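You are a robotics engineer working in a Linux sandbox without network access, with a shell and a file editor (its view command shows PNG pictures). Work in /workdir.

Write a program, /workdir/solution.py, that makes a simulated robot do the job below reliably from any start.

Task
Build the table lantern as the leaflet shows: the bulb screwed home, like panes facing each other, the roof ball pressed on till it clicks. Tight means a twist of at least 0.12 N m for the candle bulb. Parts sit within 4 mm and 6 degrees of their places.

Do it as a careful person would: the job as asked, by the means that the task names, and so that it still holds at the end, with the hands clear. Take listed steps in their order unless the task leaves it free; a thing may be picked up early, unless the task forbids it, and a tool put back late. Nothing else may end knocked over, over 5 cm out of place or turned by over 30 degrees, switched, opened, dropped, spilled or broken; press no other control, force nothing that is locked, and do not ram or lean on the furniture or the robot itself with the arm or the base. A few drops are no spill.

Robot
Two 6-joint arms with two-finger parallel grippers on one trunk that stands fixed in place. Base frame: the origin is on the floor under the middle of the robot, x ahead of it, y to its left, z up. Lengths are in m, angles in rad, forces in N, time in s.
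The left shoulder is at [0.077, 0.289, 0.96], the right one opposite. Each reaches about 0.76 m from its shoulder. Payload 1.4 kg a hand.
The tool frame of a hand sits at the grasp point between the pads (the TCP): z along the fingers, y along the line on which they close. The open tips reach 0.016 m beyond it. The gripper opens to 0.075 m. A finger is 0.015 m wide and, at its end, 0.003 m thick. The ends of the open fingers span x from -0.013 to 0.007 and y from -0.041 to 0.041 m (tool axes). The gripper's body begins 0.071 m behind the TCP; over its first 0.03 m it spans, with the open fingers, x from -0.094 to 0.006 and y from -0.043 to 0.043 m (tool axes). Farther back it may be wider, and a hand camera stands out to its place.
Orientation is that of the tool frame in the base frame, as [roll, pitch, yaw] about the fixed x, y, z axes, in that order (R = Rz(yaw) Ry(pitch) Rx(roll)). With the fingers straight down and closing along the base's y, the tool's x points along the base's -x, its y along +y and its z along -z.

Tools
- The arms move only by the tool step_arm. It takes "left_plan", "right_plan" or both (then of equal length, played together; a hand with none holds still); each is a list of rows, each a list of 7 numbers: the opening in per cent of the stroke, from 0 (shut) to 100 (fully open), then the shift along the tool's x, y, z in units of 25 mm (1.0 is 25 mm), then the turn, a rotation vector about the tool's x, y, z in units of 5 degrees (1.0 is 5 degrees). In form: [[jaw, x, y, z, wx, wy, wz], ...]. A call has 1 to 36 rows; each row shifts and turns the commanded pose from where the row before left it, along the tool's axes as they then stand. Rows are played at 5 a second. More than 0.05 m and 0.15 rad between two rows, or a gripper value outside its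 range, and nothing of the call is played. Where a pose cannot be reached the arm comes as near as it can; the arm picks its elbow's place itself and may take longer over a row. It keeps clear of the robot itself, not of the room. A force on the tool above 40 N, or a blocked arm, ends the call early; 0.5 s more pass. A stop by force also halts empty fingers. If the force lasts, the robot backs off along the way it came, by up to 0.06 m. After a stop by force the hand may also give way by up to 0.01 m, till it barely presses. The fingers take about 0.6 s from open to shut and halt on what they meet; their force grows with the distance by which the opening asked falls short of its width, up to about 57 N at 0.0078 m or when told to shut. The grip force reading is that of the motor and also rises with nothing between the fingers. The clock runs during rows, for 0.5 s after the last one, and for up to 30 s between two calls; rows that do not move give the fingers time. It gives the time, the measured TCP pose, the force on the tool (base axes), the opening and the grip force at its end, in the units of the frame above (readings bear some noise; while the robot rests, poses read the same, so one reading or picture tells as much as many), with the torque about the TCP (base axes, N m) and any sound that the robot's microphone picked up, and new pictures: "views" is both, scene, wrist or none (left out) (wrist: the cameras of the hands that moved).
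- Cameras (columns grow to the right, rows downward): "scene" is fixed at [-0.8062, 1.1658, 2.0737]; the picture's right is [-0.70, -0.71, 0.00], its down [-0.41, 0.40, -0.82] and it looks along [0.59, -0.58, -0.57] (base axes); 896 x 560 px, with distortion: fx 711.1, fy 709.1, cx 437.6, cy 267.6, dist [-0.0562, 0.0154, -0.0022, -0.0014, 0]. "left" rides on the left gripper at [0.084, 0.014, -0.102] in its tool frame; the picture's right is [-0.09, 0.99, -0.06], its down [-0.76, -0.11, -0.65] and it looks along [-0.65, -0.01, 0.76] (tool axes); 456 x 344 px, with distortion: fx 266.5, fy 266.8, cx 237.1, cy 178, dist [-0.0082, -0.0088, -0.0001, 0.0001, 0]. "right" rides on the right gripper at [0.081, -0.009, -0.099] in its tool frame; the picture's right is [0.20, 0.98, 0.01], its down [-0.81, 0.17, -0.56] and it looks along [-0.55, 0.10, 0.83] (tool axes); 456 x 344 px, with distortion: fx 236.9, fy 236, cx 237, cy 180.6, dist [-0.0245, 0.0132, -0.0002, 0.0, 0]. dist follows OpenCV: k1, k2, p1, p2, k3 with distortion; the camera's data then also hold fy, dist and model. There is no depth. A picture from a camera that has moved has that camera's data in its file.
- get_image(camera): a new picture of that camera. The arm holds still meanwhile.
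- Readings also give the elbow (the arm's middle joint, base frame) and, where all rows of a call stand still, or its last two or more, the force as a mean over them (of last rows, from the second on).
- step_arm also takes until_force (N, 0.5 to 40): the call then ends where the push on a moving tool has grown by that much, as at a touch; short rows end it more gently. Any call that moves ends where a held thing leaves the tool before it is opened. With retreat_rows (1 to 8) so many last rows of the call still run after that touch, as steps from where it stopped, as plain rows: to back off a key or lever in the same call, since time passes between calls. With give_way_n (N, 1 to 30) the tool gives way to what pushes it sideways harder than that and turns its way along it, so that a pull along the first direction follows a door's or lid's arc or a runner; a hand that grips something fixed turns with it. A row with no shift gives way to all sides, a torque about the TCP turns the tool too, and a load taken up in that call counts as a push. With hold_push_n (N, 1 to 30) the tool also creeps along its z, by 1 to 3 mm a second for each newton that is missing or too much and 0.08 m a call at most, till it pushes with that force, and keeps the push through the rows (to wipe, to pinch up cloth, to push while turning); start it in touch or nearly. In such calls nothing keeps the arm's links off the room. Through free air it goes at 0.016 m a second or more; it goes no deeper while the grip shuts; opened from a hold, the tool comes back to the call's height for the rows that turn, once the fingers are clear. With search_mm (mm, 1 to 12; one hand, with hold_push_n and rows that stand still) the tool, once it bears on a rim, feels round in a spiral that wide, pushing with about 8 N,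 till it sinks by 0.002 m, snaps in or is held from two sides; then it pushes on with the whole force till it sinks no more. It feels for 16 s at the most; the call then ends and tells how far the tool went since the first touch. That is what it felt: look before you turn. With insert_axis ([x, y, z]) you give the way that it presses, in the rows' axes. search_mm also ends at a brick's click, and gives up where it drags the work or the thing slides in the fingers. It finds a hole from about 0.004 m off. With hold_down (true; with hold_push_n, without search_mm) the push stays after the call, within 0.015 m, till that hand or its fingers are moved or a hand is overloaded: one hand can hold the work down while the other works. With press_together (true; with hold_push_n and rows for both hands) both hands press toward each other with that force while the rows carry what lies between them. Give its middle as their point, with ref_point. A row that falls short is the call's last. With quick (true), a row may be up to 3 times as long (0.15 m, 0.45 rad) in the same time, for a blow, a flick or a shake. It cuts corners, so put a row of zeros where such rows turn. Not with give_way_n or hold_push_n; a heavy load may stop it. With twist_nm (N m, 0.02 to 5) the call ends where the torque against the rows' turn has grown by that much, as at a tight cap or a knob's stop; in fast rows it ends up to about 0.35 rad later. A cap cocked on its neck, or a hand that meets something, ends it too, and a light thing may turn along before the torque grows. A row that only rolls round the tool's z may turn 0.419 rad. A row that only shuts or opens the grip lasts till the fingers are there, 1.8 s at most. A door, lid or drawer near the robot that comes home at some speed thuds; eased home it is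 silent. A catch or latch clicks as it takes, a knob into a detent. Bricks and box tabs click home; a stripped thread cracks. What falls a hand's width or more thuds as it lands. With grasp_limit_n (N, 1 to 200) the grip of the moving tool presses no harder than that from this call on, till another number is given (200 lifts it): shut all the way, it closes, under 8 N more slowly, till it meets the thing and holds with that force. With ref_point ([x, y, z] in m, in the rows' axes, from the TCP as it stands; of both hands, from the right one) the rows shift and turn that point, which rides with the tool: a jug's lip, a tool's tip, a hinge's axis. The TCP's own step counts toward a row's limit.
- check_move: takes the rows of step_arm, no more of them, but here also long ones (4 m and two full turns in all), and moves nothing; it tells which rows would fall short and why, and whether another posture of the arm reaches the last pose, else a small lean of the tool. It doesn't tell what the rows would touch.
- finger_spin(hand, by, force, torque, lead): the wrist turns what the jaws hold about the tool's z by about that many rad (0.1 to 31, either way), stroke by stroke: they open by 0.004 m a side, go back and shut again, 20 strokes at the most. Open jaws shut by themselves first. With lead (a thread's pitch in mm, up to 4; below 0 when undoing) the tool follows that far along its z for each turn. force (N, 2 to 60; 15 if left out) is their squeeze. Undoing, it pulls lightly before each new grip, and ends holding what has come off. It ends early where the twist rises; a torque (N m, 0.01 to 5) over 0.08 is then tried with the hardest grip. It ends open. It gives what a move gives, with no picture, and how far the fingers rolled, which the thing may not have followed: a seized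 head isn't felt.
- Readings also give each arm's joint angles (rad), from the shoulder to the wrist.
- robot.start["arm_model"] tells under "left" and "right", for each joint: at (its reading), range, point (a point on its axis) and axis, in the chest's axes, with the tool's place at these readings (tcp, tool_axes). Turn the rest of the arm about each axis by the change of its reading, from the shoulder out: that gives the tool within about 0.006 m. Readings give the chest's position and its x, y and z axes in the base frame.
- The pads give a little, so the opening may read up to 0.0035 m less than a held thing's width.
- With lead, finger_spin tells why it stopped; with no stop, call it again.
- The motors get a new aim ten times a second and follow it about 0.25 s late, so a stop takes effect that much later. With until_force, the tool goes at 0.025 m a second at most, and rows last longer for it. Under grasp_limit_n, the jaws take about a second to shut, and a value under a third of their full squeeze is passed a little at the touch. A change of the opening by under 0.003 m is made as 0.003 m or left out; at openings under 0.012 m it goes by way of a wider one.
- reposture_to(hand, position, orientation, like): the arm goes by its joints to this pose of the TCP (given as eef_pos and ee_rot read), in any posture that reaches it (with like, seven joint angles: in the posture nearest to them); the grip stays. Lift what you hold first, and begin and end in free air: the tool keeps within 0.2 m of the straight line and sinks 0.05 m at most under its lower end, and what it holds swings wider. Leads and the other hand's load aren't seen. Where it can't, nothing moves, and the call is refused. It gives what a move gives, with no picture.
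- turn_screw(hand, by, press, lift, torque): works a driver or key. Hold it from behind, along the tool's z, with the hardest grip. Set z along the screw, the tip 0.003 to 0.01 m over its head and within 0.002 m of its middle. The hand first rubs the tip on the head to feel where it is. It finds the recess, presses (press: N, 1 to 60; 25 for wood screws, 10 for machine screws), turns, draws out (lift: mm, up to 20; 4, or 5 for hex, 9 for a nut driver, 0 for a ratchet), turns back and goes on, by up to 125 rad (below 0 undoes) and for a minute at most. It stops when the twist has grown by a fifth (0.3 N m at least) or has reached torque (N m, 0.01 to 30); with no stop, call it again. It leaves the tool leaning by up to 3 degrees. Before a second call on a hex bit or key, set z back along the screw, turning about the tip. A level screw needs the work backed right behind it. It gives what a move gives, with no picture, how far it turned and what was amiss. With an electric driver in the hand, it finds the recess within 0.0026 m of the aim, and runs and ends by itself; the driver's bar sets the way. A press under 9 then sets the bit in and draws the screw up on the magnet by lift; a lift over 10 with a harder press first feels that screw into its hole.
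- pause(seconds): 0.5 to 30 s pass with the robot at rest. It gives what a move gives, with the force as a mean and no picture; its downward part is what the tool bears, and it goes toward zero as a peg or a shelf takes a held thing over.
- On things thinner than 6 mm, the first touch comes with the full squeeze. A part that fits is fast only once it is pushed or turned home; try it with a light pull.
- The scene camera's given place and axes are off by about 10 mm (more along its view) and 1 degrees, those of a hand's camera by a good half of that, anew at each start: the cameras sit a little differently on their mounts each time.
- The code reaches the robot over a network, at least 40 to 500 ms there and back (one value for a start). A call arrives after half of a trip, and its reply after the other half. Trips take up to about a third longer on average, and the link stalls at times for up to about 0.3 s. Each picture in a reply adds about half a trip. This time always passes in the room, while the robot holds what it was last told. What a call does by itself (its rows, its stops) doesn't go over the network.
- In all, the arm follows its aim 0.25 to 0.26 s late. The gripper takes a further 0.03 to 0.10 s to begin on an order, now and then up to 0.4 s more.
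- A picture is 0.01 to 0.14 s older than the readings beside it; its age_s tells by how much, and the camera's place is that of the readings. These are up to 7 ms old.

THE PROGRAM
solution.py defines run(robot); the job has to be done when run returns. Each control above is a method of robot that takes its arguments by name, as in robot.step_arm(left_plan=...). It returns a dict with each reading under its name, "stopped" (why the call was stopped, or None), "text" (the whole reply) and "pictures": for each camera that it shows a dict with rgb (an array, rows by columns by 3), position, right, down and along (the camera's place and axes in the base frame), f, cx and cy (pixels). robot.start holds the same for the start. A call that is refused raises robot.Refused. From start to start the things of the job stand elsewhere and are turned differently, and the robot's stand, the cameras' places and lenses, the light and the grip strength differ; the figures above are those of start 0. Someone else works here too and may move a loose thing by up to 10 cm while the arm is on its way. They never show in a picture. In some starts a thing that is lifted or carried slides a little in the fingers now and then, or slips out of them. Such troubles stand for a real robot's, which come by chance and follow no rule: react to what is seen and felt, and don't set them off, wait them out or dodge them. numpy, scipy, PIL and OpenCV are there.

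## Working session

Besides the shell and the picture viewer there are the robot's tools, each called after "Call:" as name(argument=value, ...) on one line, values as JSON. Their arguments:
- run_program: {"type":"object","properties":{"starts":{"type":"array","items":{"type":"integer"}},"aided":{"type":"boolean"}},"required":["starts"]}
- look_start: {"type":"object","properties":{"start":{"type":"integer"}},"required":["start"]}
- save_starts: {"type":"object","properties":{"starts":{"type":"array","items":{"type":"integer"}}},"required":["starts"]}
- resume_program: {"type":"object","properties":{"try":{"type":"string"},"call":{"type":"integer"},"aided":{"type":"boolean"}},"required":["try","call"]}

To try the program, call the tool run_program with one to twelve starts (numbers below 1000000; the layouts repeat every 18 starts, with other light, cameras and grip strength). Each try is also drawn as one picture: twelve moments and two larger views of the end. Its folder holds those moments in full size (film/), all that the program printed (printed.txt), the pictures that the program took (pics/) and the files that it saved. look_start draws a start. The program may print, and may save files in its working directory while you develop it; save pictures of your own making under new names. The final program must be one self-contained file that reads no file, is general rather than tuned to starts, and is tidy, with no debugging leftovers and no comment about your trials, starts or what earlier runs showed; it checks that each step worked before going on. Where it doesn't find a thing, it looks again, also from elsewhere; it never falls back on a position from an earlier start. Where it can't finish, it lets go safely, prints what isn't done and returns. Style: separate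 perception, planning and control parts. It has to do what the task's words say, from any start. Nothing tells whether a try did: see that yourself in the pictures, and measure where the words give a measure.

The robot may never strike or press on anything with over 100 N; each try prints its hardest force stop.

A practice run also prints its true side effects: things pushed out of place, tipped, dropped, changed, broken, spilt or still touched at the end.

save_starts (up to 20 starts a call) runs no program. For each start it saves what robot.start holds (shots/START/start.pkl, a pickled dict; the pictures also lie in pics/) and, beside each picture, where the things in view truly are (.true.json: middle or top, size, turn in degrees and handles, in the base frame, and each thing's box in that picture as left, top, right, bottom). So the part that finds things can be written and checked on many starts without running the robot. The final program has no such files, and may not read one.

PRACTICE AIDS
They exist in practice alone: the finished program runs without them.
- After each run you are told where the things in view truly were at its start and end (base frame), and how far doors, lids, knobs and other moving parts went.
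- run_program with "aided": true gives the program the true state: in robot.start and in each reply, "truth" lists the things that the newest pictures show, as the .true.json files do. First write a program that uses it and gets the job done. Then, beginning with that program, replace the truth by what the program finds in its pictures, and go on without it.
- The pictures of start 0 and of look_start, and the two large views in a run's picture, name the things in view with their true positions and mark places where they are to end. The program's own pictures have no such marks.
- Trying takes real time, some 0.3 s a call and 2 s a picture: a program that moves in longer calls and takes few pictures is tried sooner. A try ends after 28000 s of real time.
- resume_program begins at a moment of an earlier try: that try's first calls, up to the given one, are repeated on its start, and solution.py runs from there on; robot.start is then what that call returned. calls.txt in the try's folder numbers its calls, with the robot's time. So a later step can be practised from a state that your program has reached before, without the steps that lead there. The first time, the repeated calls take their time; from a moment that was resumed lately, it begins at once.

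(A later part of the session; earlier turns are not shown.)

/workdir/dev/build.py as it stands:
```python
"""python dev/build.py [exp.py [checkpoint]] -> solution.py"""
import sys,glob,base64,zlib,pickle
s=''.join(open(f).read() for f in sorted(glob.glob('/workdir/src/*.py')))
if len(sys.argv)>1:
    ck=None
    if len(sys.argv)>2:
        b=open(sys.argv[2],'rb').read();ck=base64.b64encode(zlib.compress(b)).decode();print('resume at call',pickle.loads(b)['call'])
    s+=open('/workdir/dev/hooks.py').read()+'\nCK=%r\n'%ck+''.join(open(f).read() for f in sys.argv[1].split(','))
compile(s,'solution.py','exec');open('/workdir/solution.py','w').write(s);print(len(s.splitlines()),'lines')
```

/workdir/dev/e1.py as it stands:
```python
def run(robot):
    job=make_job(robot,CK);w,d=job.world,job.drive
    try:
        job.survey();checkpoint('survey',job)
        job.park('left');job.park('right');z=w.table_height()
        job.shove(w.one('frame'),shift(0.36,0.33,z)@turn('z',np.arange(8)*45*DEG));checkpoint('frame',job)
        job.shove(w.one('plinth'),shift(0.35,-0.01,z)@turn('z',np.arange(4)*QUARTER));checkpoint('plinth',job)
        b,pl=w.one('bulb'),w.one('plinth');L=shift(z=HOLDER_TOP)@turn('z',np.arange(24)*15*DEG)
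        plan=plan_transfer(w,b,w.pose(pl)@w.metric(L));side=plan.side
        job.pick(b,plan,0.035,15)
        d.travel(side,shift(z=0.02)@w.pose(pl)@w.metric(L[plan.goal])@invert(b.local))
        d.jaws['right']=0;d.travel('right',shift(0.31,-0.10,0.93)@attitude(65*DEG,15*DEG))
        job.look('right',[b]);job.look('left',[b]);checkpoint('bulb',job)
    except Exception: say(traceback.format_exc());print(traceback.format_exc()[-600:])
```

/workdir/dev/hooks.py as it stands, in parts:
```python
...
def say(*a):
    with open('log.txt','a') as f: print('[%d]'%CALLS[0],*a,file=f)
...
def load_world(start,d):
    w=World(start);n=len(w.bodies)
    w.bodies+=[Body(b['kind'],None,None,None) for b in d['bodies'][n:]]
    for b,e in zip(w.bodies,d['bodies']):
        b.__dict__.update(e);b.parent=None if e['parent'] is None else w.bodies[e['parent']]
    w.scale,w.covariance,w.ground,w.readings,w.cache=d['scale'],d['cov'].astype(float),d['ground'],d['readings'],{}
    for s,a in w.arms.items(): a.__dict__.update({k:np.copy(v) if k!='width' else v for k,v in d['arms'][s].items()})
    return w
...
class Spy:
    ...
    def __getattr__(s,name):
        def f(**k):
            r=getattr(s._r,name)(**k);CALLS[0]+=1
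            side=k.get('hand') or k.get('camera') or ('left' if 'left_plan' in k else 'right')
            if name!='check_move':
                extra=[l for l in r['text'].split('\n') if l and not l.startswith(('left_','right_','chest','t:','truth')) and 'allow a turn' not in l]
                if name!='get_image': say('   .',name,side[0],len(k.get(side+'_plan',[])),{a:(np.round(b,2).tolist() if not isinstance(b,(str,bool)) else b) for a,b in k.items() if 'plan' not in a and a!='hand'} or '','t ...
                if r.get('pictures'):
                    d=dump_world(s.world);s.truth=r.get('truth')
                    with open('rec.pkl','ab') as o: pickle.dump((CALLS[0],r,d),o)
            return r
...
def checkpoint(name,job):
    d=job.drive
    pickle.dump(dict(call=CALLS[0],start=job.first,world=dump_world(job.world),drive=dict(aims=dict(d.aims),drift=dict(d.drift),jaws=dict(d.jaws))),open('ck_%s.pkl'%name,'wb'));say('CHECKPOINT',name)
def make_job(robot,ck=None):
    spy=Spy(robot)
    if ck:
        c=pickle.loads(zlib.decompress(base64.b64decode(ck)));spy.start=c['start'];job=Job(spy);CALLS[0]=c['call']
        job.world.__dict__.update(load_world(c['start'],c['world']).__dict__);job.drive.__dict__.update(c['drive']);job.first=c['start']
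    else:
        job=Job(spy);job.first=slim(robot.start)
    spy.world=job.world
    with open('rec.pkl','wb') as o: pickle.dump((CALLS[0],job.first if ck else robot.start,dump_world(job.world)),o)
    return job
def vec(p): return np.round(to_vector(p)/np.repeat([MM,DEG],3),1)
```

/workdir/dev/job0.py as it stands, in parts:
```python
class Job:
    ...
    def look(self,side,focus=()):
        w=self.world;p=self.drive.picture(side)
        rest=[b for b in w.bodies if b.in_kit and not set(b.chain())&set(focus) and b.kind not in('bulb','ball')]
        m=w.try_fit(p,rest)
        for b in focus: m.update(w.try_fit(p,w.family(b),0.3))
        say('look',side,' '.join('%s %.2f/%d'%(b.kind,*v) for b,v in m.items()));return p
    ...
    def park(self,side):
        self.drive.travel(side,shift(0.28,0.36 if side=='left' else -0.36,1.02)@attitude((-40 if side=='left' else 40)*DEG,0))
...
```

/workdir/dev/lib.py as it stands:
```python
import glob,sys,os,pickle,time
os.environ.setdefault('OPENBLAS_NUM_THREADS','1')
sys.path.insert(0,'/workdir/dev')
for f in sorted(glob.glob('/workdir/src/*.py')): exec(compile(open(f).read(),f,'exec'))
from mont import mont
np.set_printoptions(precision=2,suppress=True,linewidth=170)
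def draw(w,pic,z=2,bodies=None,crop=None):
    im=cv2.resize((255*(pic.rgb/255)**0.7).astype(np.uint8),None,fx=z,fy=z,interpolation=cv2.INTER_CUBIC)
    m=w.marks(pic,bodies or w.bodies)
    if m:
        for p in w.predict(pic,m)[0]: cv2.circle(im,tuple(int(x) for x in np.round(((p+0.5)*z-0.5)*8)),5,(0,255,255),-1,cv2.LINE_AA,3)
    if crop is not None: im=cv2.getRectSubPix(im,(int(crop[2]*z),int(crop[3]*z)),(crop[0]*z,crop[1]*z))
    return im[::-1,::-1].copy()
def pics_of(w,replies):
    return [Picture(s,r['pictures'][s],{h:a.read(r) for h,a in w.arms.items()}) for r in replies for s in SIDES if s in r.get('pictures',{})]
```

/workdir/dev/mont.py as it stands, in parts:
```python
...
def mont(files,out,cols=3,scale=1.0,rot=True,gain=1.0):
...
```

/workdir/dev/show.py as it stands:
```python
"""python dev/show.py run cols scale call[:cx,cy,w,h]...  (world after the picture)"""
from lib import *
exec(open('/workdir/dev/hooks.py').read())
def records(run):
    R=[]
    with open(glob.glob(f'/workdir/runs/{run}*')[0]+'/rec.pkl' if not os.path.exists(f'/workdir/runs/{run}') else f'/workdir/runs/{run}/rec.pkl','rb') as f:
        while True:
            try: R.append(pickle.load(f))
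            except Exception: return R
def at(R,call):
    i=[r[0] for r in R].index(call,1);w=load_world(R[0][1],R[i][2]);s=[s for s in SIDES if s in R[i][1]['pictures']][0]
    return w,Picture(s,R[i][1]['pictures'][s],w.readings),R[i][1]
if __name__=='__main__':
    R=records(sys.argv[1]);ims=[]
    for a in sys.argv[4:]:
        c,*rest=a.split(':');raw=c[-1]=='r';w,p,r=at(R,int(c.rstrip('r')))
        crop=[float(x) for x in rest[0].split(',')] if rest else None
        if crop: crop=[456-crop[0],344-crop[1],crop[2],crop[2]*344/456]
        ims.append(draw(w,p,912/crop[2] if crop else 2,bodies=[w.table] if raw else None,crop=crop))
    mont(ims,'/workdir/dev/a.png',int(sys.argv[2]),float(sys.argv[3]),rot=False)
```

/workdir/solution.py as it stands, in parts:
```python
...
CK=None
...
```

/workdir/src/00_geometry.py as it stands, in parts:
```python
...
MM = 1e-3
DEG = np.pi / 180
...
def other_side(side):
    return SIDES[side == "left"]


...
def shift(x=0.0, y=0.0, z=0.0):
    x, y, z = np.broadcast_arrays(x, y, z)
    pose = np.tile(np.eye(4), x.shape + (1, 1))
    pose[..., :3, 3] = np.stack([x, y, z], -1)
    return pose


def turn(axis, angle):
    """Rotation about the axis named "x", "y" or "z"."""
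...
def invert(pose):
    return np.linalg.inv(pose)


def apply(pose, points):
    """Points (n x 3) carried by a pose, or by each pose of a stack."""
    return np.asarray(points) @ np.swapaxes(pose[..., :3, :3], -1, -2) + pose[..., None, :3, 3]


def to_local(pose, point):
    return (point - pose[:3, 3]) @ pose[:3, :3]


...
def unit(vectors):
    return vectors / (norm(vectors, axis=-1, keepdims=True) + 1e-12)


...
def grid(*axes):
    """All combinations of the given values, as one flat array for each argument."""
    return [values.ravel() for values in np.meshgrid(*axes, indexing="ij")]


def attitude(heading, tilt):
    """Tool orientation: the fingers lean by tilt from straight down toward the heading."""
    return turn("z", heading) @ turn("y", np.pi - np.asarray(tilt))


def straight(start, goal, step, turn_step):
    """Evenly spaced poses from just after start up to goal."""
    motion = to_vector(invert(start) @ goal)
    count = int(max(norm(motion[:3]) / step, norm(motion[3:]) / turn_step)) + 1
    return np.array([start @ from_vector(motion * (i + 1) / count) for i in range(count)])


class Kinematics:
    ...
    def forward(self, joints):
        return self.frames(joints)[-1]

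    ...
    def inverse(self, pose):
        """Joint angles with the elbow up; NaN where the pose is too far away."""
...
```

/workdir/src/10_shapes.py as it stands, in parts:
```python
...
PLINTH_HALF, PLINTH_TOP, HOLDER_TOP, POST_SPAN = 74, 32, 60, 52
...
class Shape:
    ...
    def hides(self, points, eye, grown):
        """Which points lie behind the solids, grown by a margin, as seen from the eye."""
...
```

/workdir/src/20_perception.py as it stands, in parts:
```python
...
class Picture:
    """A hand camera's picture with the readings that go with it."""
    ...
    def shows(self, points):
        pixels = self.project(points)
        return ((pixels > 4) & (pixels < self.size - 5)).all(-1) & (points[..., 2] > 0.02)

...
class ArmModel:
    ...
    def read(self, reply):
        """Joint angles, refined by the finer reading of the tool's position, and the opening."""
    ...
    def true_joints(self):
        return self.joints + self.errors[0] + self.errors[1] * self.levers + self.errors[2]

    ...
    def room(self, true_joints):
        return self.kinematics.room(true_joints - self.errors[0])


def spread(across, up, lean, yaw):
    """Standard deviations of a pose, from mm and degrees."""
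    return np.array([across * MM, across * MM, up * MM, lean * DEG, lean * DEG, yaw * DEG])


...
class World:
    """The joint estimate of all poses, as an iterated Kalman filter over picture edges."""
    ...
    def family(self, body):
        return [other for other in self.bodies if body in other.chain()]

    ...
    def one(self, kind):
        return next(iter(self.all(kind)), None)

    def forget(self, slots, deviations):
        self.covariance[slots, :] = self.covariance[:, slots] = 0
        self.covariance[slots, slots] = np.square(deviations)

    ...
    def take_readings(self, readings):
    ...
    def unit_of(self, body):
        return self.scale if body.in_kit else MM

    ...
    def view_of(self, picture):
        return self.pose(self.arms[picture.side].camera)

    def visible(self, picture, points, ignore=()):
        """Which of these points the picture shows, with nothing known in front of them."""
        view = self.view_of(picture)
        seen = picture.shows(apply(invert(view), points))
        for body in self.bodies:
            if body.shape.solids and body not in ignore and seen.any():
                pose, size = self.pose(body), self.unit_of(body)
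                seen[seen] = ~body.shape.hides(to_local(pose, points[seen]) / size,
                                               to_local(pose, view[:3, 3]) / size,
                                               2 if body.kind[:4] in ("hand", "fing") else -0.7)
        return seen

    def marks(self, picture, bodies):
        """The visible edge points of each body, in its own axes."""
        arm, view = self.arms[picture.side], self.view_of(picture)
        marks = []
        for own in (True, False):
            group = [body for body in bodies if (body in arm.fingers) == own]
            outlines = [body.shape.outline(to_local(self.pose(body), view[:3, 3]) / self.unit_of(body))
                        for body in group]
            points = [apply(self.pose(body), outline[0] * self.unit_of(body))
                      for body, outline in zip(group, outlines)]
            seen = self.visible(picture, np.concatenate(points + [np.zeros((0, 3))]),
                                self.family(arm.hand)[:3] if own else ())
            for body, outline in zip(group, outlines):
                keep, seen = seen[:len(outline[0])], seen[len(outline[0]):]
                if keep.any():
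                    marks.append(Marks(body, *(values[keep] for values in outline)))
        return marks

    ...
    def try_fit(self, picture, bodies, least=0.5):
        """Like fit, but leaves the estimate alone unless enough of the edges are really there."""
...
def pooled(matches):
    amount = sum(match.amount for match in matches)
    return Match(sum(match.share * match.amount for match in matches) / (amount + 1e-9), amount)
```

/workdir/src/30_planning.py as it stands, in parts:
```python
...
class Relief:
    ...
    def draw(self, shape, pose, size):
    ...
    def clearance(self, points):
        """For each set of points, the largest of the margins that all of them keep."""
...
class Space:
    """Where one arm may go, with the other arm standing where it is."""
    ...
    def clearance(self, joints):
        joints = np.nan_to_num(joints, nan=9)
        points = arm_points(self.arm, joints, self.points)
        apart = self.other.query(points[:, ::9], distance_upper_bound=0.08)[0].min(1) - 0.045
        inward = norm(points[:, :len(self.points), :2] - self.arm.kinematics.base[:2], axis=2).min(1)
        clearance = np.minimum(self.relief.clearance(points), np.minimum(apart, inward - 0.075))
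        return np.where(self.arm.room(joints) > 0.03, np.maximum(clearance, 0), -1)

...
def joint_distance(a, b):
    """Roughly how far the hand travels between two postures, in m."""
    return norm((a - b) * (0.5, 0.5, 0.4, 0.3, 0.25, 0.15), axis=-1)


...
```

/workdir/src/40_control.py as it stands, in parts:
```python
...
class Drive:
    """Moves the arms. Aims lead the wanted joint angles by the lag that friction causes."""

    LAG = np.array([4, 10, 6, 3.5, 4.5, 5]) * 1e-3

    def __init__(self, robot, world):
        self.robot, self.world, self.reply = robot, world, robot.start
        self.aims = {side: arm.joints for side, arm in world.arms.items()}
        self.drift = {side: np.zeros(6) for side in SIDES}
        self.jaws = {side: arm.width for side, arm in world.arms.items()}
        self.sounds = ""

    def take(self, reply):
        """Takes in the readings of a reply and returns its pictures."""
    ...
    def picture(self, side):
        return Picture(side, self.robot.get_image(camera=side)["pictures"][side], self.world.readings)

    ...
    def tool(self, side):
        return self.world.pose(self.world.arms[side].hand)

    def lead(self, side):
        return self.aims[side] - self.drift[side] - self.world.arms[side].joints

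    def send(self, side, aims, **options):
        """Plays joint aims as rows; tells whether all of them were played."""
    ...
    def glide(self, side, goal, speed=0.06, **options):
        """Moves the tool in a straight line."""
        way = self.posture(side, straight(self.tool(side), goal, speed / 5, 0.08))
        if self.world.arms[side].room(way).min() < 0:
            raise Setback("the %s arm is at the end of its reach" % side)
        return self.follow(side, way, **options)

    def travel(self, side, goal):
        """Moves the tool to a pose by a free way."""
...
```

View /workdir/dev/a.png

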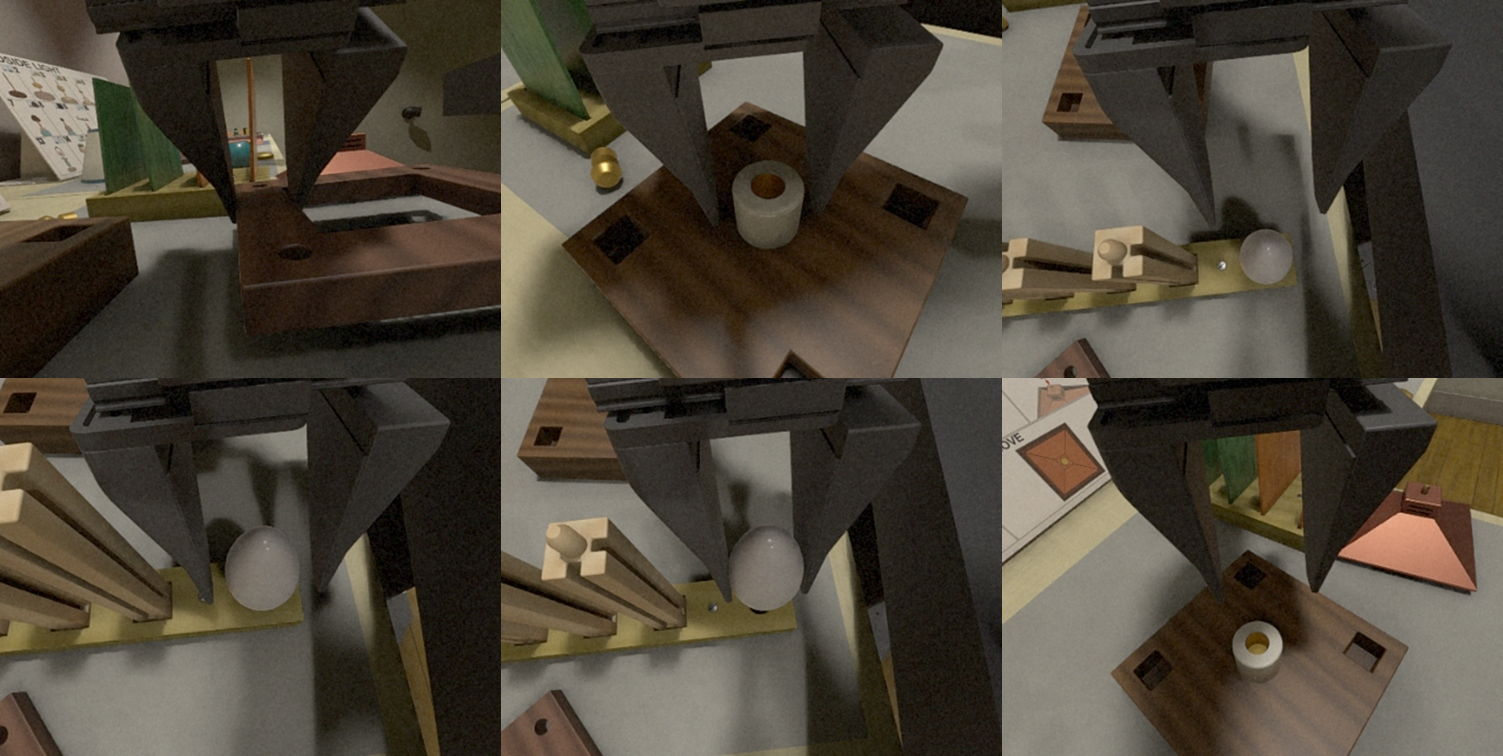

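```bash
cd /workdir && cat >> src/30_planning.py <<'E'


def plan_view(world, side, points, elevation=35 * DEG, unlike=(), near=0.2):
    """A free tool pose whose camera shows the points, from another side than the given eyes do."""
    arm, space, target = world.arms[side], Space(world, side), points.mean(0)
    heading, tilt, distance, across = grid(np.arange(24) * 15 * DEG, np.arange(-10, 70, 10) * DEG,
                                           near * np.array([0.85, 1, 1.2, 1.5, 1.9]), [-0.35, 0, 0.35])
    ray = unit(np.c_[np.full(len(across), -0.36), across, np.ones(len(across))])
    tools = shift(*target) @ attitude(heading, tilt) @ shift(
        *(-arm.camera.local[:3, 3] - ray * distance[:, None]).T)
    joints = arm.kinematics.inverse(tools)
    eyes = (tools @ arm.camera.local)[:, :3, 3]
    sight = unit(eyes - target)
    cost = (distance / near + 1.5 * abs(np.arcsin(sight[:, 2]) - elevation) + 0.5 * abs(across)
            + 0.7 * joint_distance(joints, arm.true_joints()))
    for eye in unlike:
        cost += 1.2 * (unit(sight[:, :2]) @ unit((eye - target)[:2])) ** 2
    usable = np.flatnonzero(arm.room(joints) > 0.1)
    usable = usable[np.argsort(cost[usable])]
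    best, best_cost = None, np.inf
    for chunk in np.array_split(usable, len(usable) // 100 + 1):
        for i in chunk[space.clearance(joints[chunk]) >= 0.014]:
            if cost[i] > best_cost:
                return best
            seen = world.unhidden(eyes[i], points, world.family(arm.hand)).mean()
            if seen > 0.1 and cost[i] + 4 * (1 - seen) < best_cost:
                best, best_cost = tools[i], cost[i] + 4 * (1 - seen)
    return best
E
python - <<'E'
p='src/20_perception.py';s=open(p).read()
a=s.index('    def visible(self');b=s.index('    def marks(self')
s=s[:a]+'''    def unhidden(self, eye, points, ignore=()):
        """Which of these points have nothing known in front of them."""
        seen = np.ones(len(points), bool)
        for body in self.bodies:
            if body.shape.solids and body not in ignore and seen.any():
                pose, size = self.pose(body), self.unit_of(body)
                seen[seen] = ~body.shape.hides(to_local(pose, points[seen]) / size,
                                               to_local(pose, eye) / size, -0.7 if body.in_kit else 2)
        return seen

    def visible(self, picture, points, ignore=()):
        view = self.view_of(picture)
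        seen = picture.shows(apply(invert(view), points))
        seen[seen] = self.unhidden(view[:3, 3], points[seen], ignore)
        return seen

'''+s[b:]
open(p,'w').write(s)
p='src/40_control.py';s=open(p).read()
s=s.replace('''    LAG = np.array([4, 10, 6, 3.5, 4.5, 5]) * 1e-3
''','''    LAG = np.array([4, 10, 6, 3.5, 4.5, 5]) * 1e-3
    STIFFNESS = np.array([80, 80, 80, 40, 10, 10])
''')
open(p,'w').write(s)
p='dev/hooks.py';s=open(p).read()
s=s.replace("                if r.get('pictures'):","""                if name!='get_image':
                    with open('moves.pkl','ab') as o: pickle.dump((CALLS[0],name,k,{a:b for a,b in r.items() if a not in('pictures','truth')},dict(s.drive.aims)),o)
                if r.get('pictures'):""").replace("spy.world=job.world","spy.world=job.world;spy.drive=job.drive")
open(p,'w').write(s)
E
cat >> dev/job0.py <<'E'
    def watch(self,side,points,**k):
        w,d=self.world,self.drive;d.jaws[side]=0
        T=plan_view(w,side,points,unlike=[w.pose(w.arms[other_side(side)].camera)[:3,3]],**k);say('view',vec(T));d.travel(side,T)
    def truth(self,name):
        say('TRUTH',[(t['centre'],t.get('yaw'),t.get('tilt'),t.get('foot_top_z')) for t in self.robot.truth if name in t['name']])
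def run(robot):
    job=make_job(robot,CK)
    try: experiment(job,job.world,job.drive)
    except Exception: say(traceback.format_exc())
E
cat > dev/e2.py <<'E'
def experiment(job,w,d):
    b,pl=w.one('bulb'),w.one('plinth')
    job.watch('right',apply(w.pose(b),np.array([(0,0,-3),(0,0,-10)])*w.scale),elevation=10*DEG)
    job.look('right',[b]);job.look('left',[b]);job.truth('bulb')
    T=d.tool('left');P=w.pose(b)
    d.glide('left',P@turn('z',-0.7)@invert(b.local));job.look('right',[b])
    d.glide('left',T);checkpoint('bulb',job)
    # stiffness: right fingertips press on the plinth's top
    X=w.pose(pl)@shift(0,-0.058,PLINTH_TOP*w.scale+0.026)
    job.park('left')
    for h,t in ((40,0),(90,30),(-10,30)):
        G=shift(*X[:3,3])@attitude(h*DEG,t*DEG);d.travel('right',G);job.look('right')
        k=w.arms['right'].kinematics;A=k.forward(d.aims['right'])
        for dz in (8,16,24,34,44,54,44,34,24,16,8,0):
            d.send('right',k.inverse(straight(k.forward(d.aims['right']),shift(z=-dz*MM)@A,0.004,1)));say('lead',d.lead('right')*1e3)
    job.look('right',[pl])
E
python dev/build.py dev/job0.py,dev/e1.py >/dev/null; ls runs/008_start0/ck*; sed -i 's/^def experiment(job,w,d):/def experiment(job,w,d):\n    b,pl=w.one("bulb"),w.one("plinth");L=shift(z=HOLDER_TOP)@turn("z",np.arange(24)*15*DEG);plan=plan_transfer(w,b,w.pose(pl)@w.metric(L));job.pick(b,plan,0.035,15);d.travel("left",shift(z=0.02)@w.pose(pl)@w.metric(L[plan.goal])@invert(b.local))/' dev/e2.py; python dev/build.py dev/job0.py,dev/e2.py runs/008_start0/ck_plinth.pkl
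```

```text
runs/008_start0/ck_frame.pkl
runs/008_start0/ck_plinth.pkl
runs/008_start0/ck_survey.pkl
resume at call 59
1286 lines
```

Call:
resume_program(try="008_start0", call=59, aided=true)

```text
start 0: the program ran to its end; ended at 199 s after 15 calls; force stops 0; side effects: ln bulb is still touched; picture: runs/009_start0/film.png
truly, at the start (base frame, m): lantern plinth middle [0.515, 0.046, 0.767], turned -87.0 degrees; grooved post middle [0.29, 0.185, 0.814], turned -82.0 degrees; grooved post middle [0.335, 0.191, 0.814], turned 8.0 degrees; grooved post middle [0.381, 0.198, 0.814], turned -172.0 degrees; grooved post middle [0.426, 0.205, 0.814], turned -82.0 degrees; lantern pane middle [0.414, -0.176, 0.799], turned -82.0 degrees; lantern pane middle [0.459, -0.169, 0.799], turned -82.0 degrees; lantern pane middle [0.499, -0.163, 0.799], turned -82.0 degrees; lantern pane middle [0.533, -0.158, 0.799], turned -82.0 degrees; top frame middle [0.337, -0.049, 0.745], turned -75.0 degrees; copper roof middle [0.332, -0.208, 0.768], turned -73.0 degrees; roof ball middle [0.544, -0.073, 0.748], turned -45.0 degrees; brass foot cup middle [0.466, -0.509, 0.745], turned -66.0 degrees; glazed ball middle [0.481, -0.382, 0.761], turned -35.0 degrees; black neck sleeve middle [0.447, -0.311, 0.746], turned -115.0 degrees; brass-footed lampholder middle [0.582, -0.503, 0.76], turned 94.0 degrees
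truly, at the end (base frame, m): lantern plinth middle [0.358, -0.004, 0.767], turned -1.0 degrees; grooved post middle [0.29, 0.185, 0.814], turned -82.0 degrees; grooved post middle [0.335, 0.191, 0.814], turned 8.0 degrees; grooved post middle [0.381, 0.198, 0.814], turned -172.0 degrees; grooved post middle [0.426, 0.205, 0.814], turned -82.0 degrees; lantern pane middle [0.414, -0.176, 0.799], turned -82.0 degrees; lantern pane middle [0.459, -0.169, 0.799], turned -82.0 degrees; lantern pane middle [0.499, -0.163, 0.799], turned -82.0 degrees; lantern pane middle [0.533, -0.158, 0.799], turned -82.0 degrees; top frame middle [0.366, 0.328, 0.745], turned -45.0 degrees; copper roof middle [0.332, -0.208, 0.768], turned -73.0 degrees; candle bulb middle [0.358, -0.004, 0.859], turned 29.0 degrees; roof ball middle [0.544, -0.073, 0.748], turned -45.0 degrees; black neck sleeve middle [0.447, -0.311, 0.746], turned -115.0 degrees; brass foot cup middle [0.466, -0.509, 0.745], turned -66.0 degrees; leaflet middle [0.736, 0.072, 0.871], turned -77.0 degrees
truly, parts that move: white spares box lid flap turns from 90 (shut) to 0 (open) degrees: 0 at the start, 0 to 0 on the way, 0 at the end
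```

```bash
cd /workdir; head -5 runs/008_start0/calls.txt | cut -c1-150; cut -c1-200 $(ls -d runs/* | tail -1)/log.txt | tail -n +12 | head -50
```

```text
1 2.9 s step_arm
2 3.2 s get_image
3 8.6 s step_arm
4 8.9 s get_image
5 16.8 s step_arm
[67]    . step_arm l 2  t180 [224.6 168.9 796.3] [-0.4, 0.8, 0.2] [-0.04, 0.02, -0.01] w49.0 0.0
[68]    . step_arm l 3 {'grasp_limit_n': 15} t182 [224.2 168.8 796.4] [-0.2, 0.7, 0.0] [0.01, -0.04, -0.03] w32.3 16.3
[68] width 32.300000000000004 33.416791569147804
[69]    . step_arm l 6  t184 [223.6 168.1 831.6] [1.2, -0.7, -2.6] [0.0, -0.03, -0.02] w32.3 16.2
[70] look left plinth 0.97/66 post rack 0.88/88 post 0.93/107 post 0.97/41 post 0.90/8 frame 1.00/37 bulb 1.00/12
[70] in hand [-1.4  0.3 -1.7 -0.6  0.1  0. ]
[71]    . step_arm l 28  t191 [352.3 -11.4 873.4] [0.9, 1.3, 0.6] [-0.04, 0.04, 0.05] w32.3 16.2
[71] view [ 340.5 -174.7  885.   -90.7   90.7   52.4]
[72]    . step_arm r 27  t198 [ 337.7 -181.8  879.6] [0.4, -0.3, 2.4] [-0.09, 0.09, -0.04] w0.0 36.7
[73] look right plinth 0.37/165 post rack 0.49/52 pane rack 0.33/6 post 0.70/22 post 0.68/20 post 0.63/17 post 0.67/38 pane 0.51/98 pane 0.45/17 pane 0.20/5 frame 0.46/23 roof 0.50/11 bulb 0.64/4
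[74] look left plinth 0.94/243 post rack 1.00/61 pane rack 0.99/63 pane 0.98/32 pane 0.94/19 pane 0.79/11 roof 0.90/116 bulb 1.00/12
[74] TRUTH [([0.358, -0.004, 0.859], 29.0, 1, [0.816, 0.901])]
[74] Traceback (most recent call last):
  File "solution.py", line 1268, in run
    try: experiment(job,job.world,job.drive)
         ~~~~~~~~~~^^^^^^^^^^^^^^^^^^^^^^^^^
  File "solution.py", line 1276, in experiment
    d.glide('left',P@turn('z',-0.7)@invert(b.local));job.look('right',[b])
    ~~~~~~~^^^^^^^^^^^^^^^^^^^^^^^^^^^^^^^^^^^^^^^^^
  File "solution.py", line 1108, in glide
    raise Setback("the %s arm is at the end of its reach" % side)
<run_path>.Setback: the left arm is at the end of its reach
```

```bash
cd /workdir && python dev/show.py 009 2 0.8 73 73r:230,220,130 74 74r:230,220,130; grep -n 'scale' runs/008_start0/log.txt; grep 'plinth \[' runs/008_start0/log.txt
```

```text
59:[17] scale 0.9543884408358396 [array([-0.38, -0.25, -0.01,  2.02, -1.02, -3.16]), array([ 1.11, -1.05, -0.09, -0.35, -0.48, -2.49])]
[17] plinth [ 0.91 93.6 ]
[17] plinth [  0.96 136.77]
[17] plinth [ 0.97 87.69]
[17] plinth [ 0.4  21.87]
[17] plinth [ 0.9  53.84]
[17] plinth [ 0.83 50.54]
[17] plinth [ 0.94 67.11]
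[17] plinth [1.   3.15]
[17] plinth [  0.92 561.49]
[17] plinth [  0.95 562.85]
[17] plinth [  0.93 747.19]
[17] plinth [  0.92 381.16]
[17] plinth [  0.5  619.06]
[17] plinth [  0.47 437.31]
[17] plinth [  0.66 712.03]
[17] plinth [  0.64 427.88]
```

View /workdir/dev/a.png

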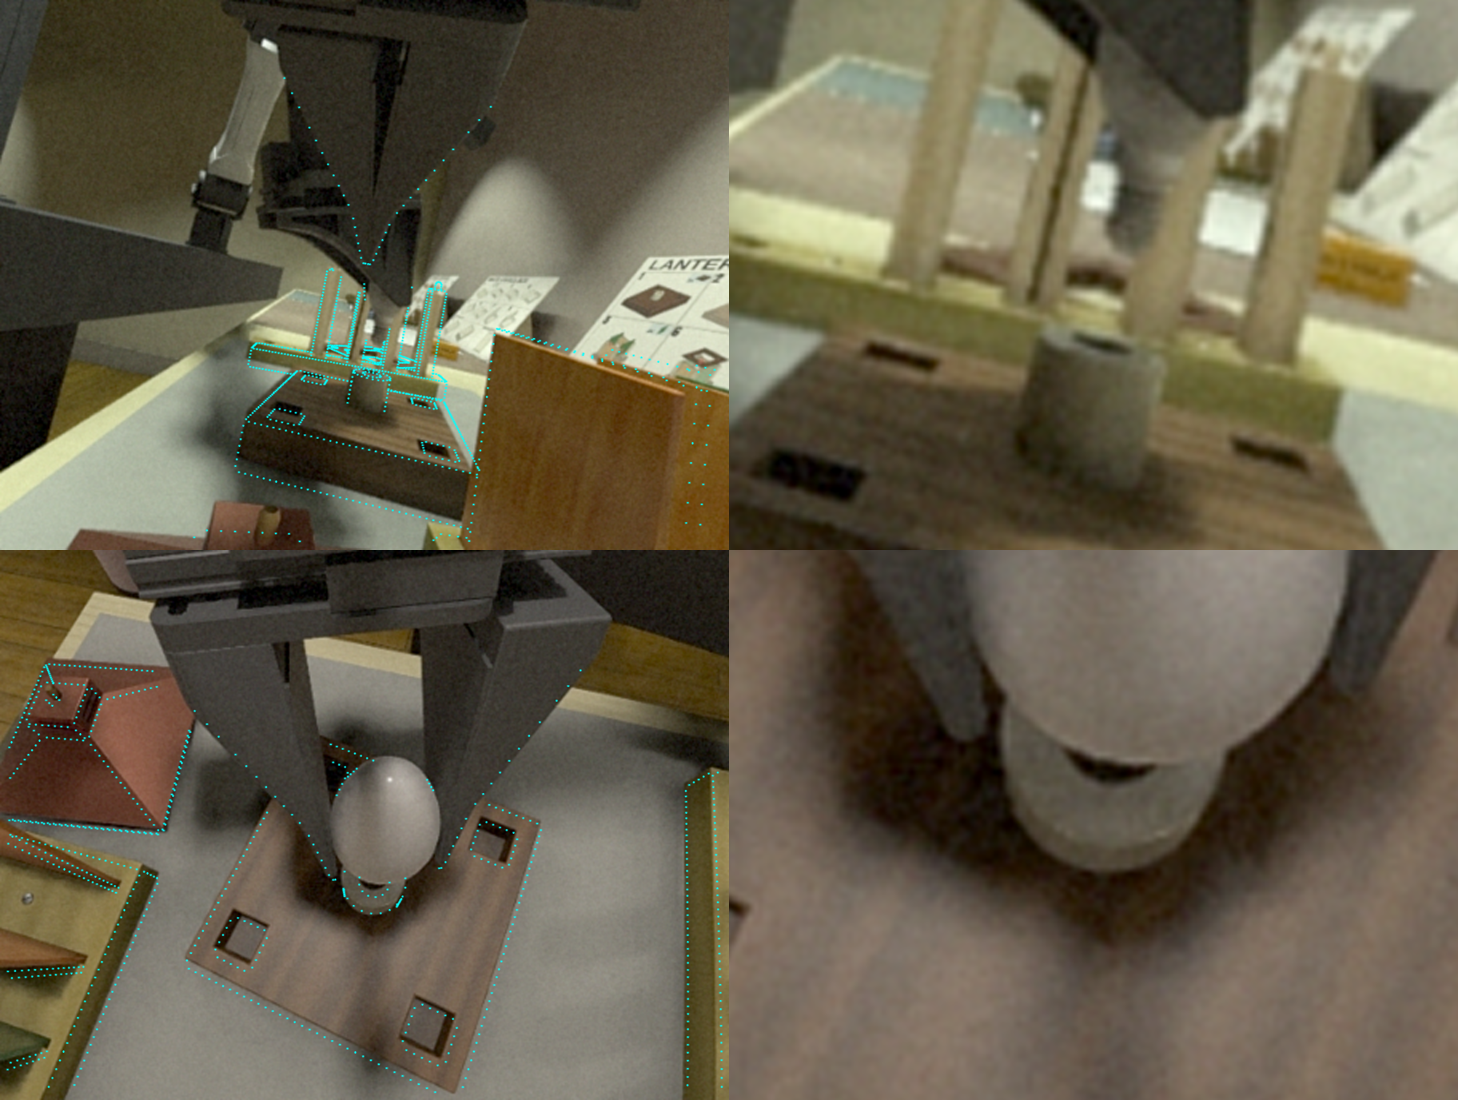

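```bash
cd /workdir && cat > dev/t3.py <<'E'
from show import *
R=records('008');R2=records('009')
w=load_world(R[0][1],R[9][2]);w0=World(R[0][1]);n=len(w0.covariance)
P=[Picture(s,r['pictures'][s],d['readings']) for c,r,d in R[1:9] for s in r['pictures']]
P0=pics_of(w,[R[0][1]])
for rep in range(3):
    w.covariance[:]=0;w.covariance[:n,:n]=w0.covariance
    for b in w.bodies:
        if b.in_kit: w.forget(b.slots,spread(5,0,0,1) if b.parent is w.table else spread(.4,.3,1,1))
    for p in P0: w.take_readings(p.readings);w.try_fit(p,w.arms[p.side].fingers)
    ims=[]
    for p in P:
        w.take_readings(p.readings);f=w.try_fit(p,w.arms[p.side].fingers);m=w.try_fit(p,[b for b in w.bodies if b.in_kit and b.kind!='bulb'],0.3)
        a=w.arms[p.side];print(p.side,np.round(pooled(f.values()),2),np.round(pooled(m.values()),2),a.errors[0]/DEG,a.errors[2]/DEG,vec(invert(w0.arms[p.side].camera.local)@a.camera.local))
        ims.append(draw(w,p))
mont(ims[4:],'dev/a.png',2,0.8)
E
python dev/t3.py
```

```text
left [ 0.89 48.57] [  0.92 688.15] [-0.22 -0.43 -0.02  1.87 -0.88 -3.19] [ 0.01 -0.   -0.   -0.    0.   -0.  ] [-2.2  4.5  7.   0.3  0.3 -0.2]
left [ 0.97 48.59] [  0.95 561.42] [-0.26 -0.25  0.11  1.82 -1.03 -3.16] [-0.05 -0.02 -0.01  0.   -0.07  0.01] [-2.3  4.2  6.7  0.1  0.3 -0.2]
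left [ 0.94 48.59] [  0.91 926.59] [-0.4  -0.4   0.17  1.96 -1.04 -3.28] [-0.07  0.03  0.02  0.03  0.08  0.01] [-2.4  4.   6.7  0.1  0.4 -0.2]
left [ 0.92 48.63] [  0.92 381.99] [-0.41 -0.36  0.15  1.96 -1.1  -3.31] [ 0.03 -0.01 -0.01 -0.02 -0.11 -0.02] [-2.4  3.9  6.6  0.   0.4 -0.2]
right [ 0.9  46.64] [  0.92 800.7 ] [ 1.53 -2.37  0.71 -0.67 -0.15 -2.59] [ 0.02 -0.01  0.   -0.    0.   -0.  ] [ 2.5  0.4  2.7 -0.  -0.6 -0.8]
right [ 0.87 46.6 ] [  0.9  640.54] [ 1.31 -2.1   0.48 -0.86 -0.44 -3.29] [-0.02  0.    0.01 -0.   -0.   -0.18] [ 2.7  0.4  2.6  0.  -0.7 -0.9]
right [ 0.92 46.56] [  0.91 951.89] [ 1.46 -1.63  0.34 -1.08 -0.45 -3.22] [ 0.06  0.07  0.04 -0.02  0.02  0.09] [ 2.8  0.2  2.1 -0.2 -0.7 -0.9]
right [ 0.88 46.51] [  0.86 525.11] [ 1.45 -1.45  0.08 -1.11 -0.61 -3.38] [ 0.05 -0.03 -0.03 -0.03 -0.15 -0.06] [ 2.9  0.1  2.  -0.2 -0.8 -0.9]
left [ 0.89 48.6 ] [  0.91 687.41] [-1.06 -0.43 -0.59  2.5  -0.97 -3.21] [ 0.01 -0.    0.   -0.    0.    0.  ] [-2.3  4.5  7.2  0.4  0.3 -0.2]
left [ 0.97 48.6 ] [  0.95 562.44] [-1.11 -0.23 -0.47  2.53 -1.1  -3.19] [-0.05 -0.02 -0.01  0.01 -0.07  0.02] [-2.3  4.2  6.9  0.1  0.3 -0.3]
left [ 0.94 48.62] [  0.9  926.53] [-1.26 -0.37 -0.41  2.67 -1.11 -3.32] [-0.07  0.03  0.02  0.03  0.08  0.01] [-2.5  4.   6.9  0.1  0.4 -0.3]
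left [ 0.92 48.65] [  0.93 383.19] [-1.26 -0.33 -0.44  2.67 -1.16 -3.34] [ 0.03 -0.01 -0.01 -0.02 -0.1  -0.02] [-2.5  4.   6.8  0.   0.4 -0.3]
right [ 0.92 46.61] [  0.92 798.75] [ 1.55 -1.75  0.08 -0.96 -0.44 -3.11] [ 0. -0.  0.  0.  0.  0.] [ 2.7  0.5  2.9  0.  -0.7 -0.9]
right [ 0.88 46.62] [  0.9  638.21] [ 1.47 -1.54  0.   -1.03 -0.6  -3.44] [ 0.01 -0.    0.    0.   -0.01 -0.14] [ 2.8  0.4  2.6 -0.1 -0.8 -0.9]
right [ 0.89 46.58] [  0.91 951.47] [ 1.53 -1.23 -0.09 -1.17 -0.61 -3.43] [ 0.02  0.05  0.03 -0.02  0.03  0.06] [ 2.8  0.2  2.4 -0.2 -0.8 -1. ]
right [ 0.85 46.57] [  0.87 530.22] [ 1.52 -1.15 -0.22 -1.17 -0.7  -3.52] [ 0.07 -0.01 -0.01 -0.01 -0.11 -0.04] [ 2.9  0.1  2.4 -0.2 -0.8 -0.9]
left [ 0.89 48.6 ] [  0.92 688.28] [-1.33 -0.4  -0.36  2.35 -1.02 -3.28] [ 0.01 -0.    0.   -0.    0.    0.  ] [-2.4  4.5  7.2  0.4  0.3 -0.3]
left [ 0.97 48.61] [  0.95 562.34] [-1.39 -0.2  -0.25  2.38 -1.13 -3.25] [-0.05 -0.02 -0.01  0.01 -0.07  0.02] [-2.4  4.2  6.9  0.2  0.3 -0.3]
left [ 0.94 48.62] [  0.9  926.64] [-1.52 -0.32 -0.19  2.5  -1.14 -3.36] [-0.07  0.02  0.02  0.03  0.08  0.02] [-2.5  4.1  6.9  0.1  0.4 -0.3]
left [ 0.92 48.64] [  0.93 383.09] [-1.52 -0.27 -0.24  2.5  -1.19 -3.37] [ 0.03 -0.   -0.01 -0.02 -0.08 -0.02] [-2.5  4.   6.8  0.1  0.4 -0.3]
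right [ 0.92 46.62] [  0.92 799.05] [ 1.56 -1.37 -0.25 -1.05 -0.56 -3.31] [ 0. -0. -0.  0.  0.  0.] [ 2.7  0.5  2.9  0.  -0.7 -0.9]
right [ 0.87 46.63] [  0.9  635.33] [ 1.53 -1.22 -0.27 -1.09 -0.69 -3.53] [ 0.03 -0.   -0.   -0.   -0.02 -0.13] [ 2.8  0.4  2.7 -0.1 -0.8 -0.9]
right [ 0.89 46.59] [  0.91 951.38] [ 1.56 -0.98 -0.33 -1.18 -0.69 -3.52] [ 0.01  0.04  0.02 -0.01  0.03  0.05] [ 2.8  0.2  2.5 -0.2 -0.8 -0.9]
right [ 0.85 46.59] [  0.88 531.49] [ 1.56 -0.97 -0.37 -1.17 -0.75 -3.58] [ 0.08 -0.01 -0.01 -0.01 -0.09 -0.04] [ 2.9  0.1  2.5 -0.2 -0.8 -0.9]
```

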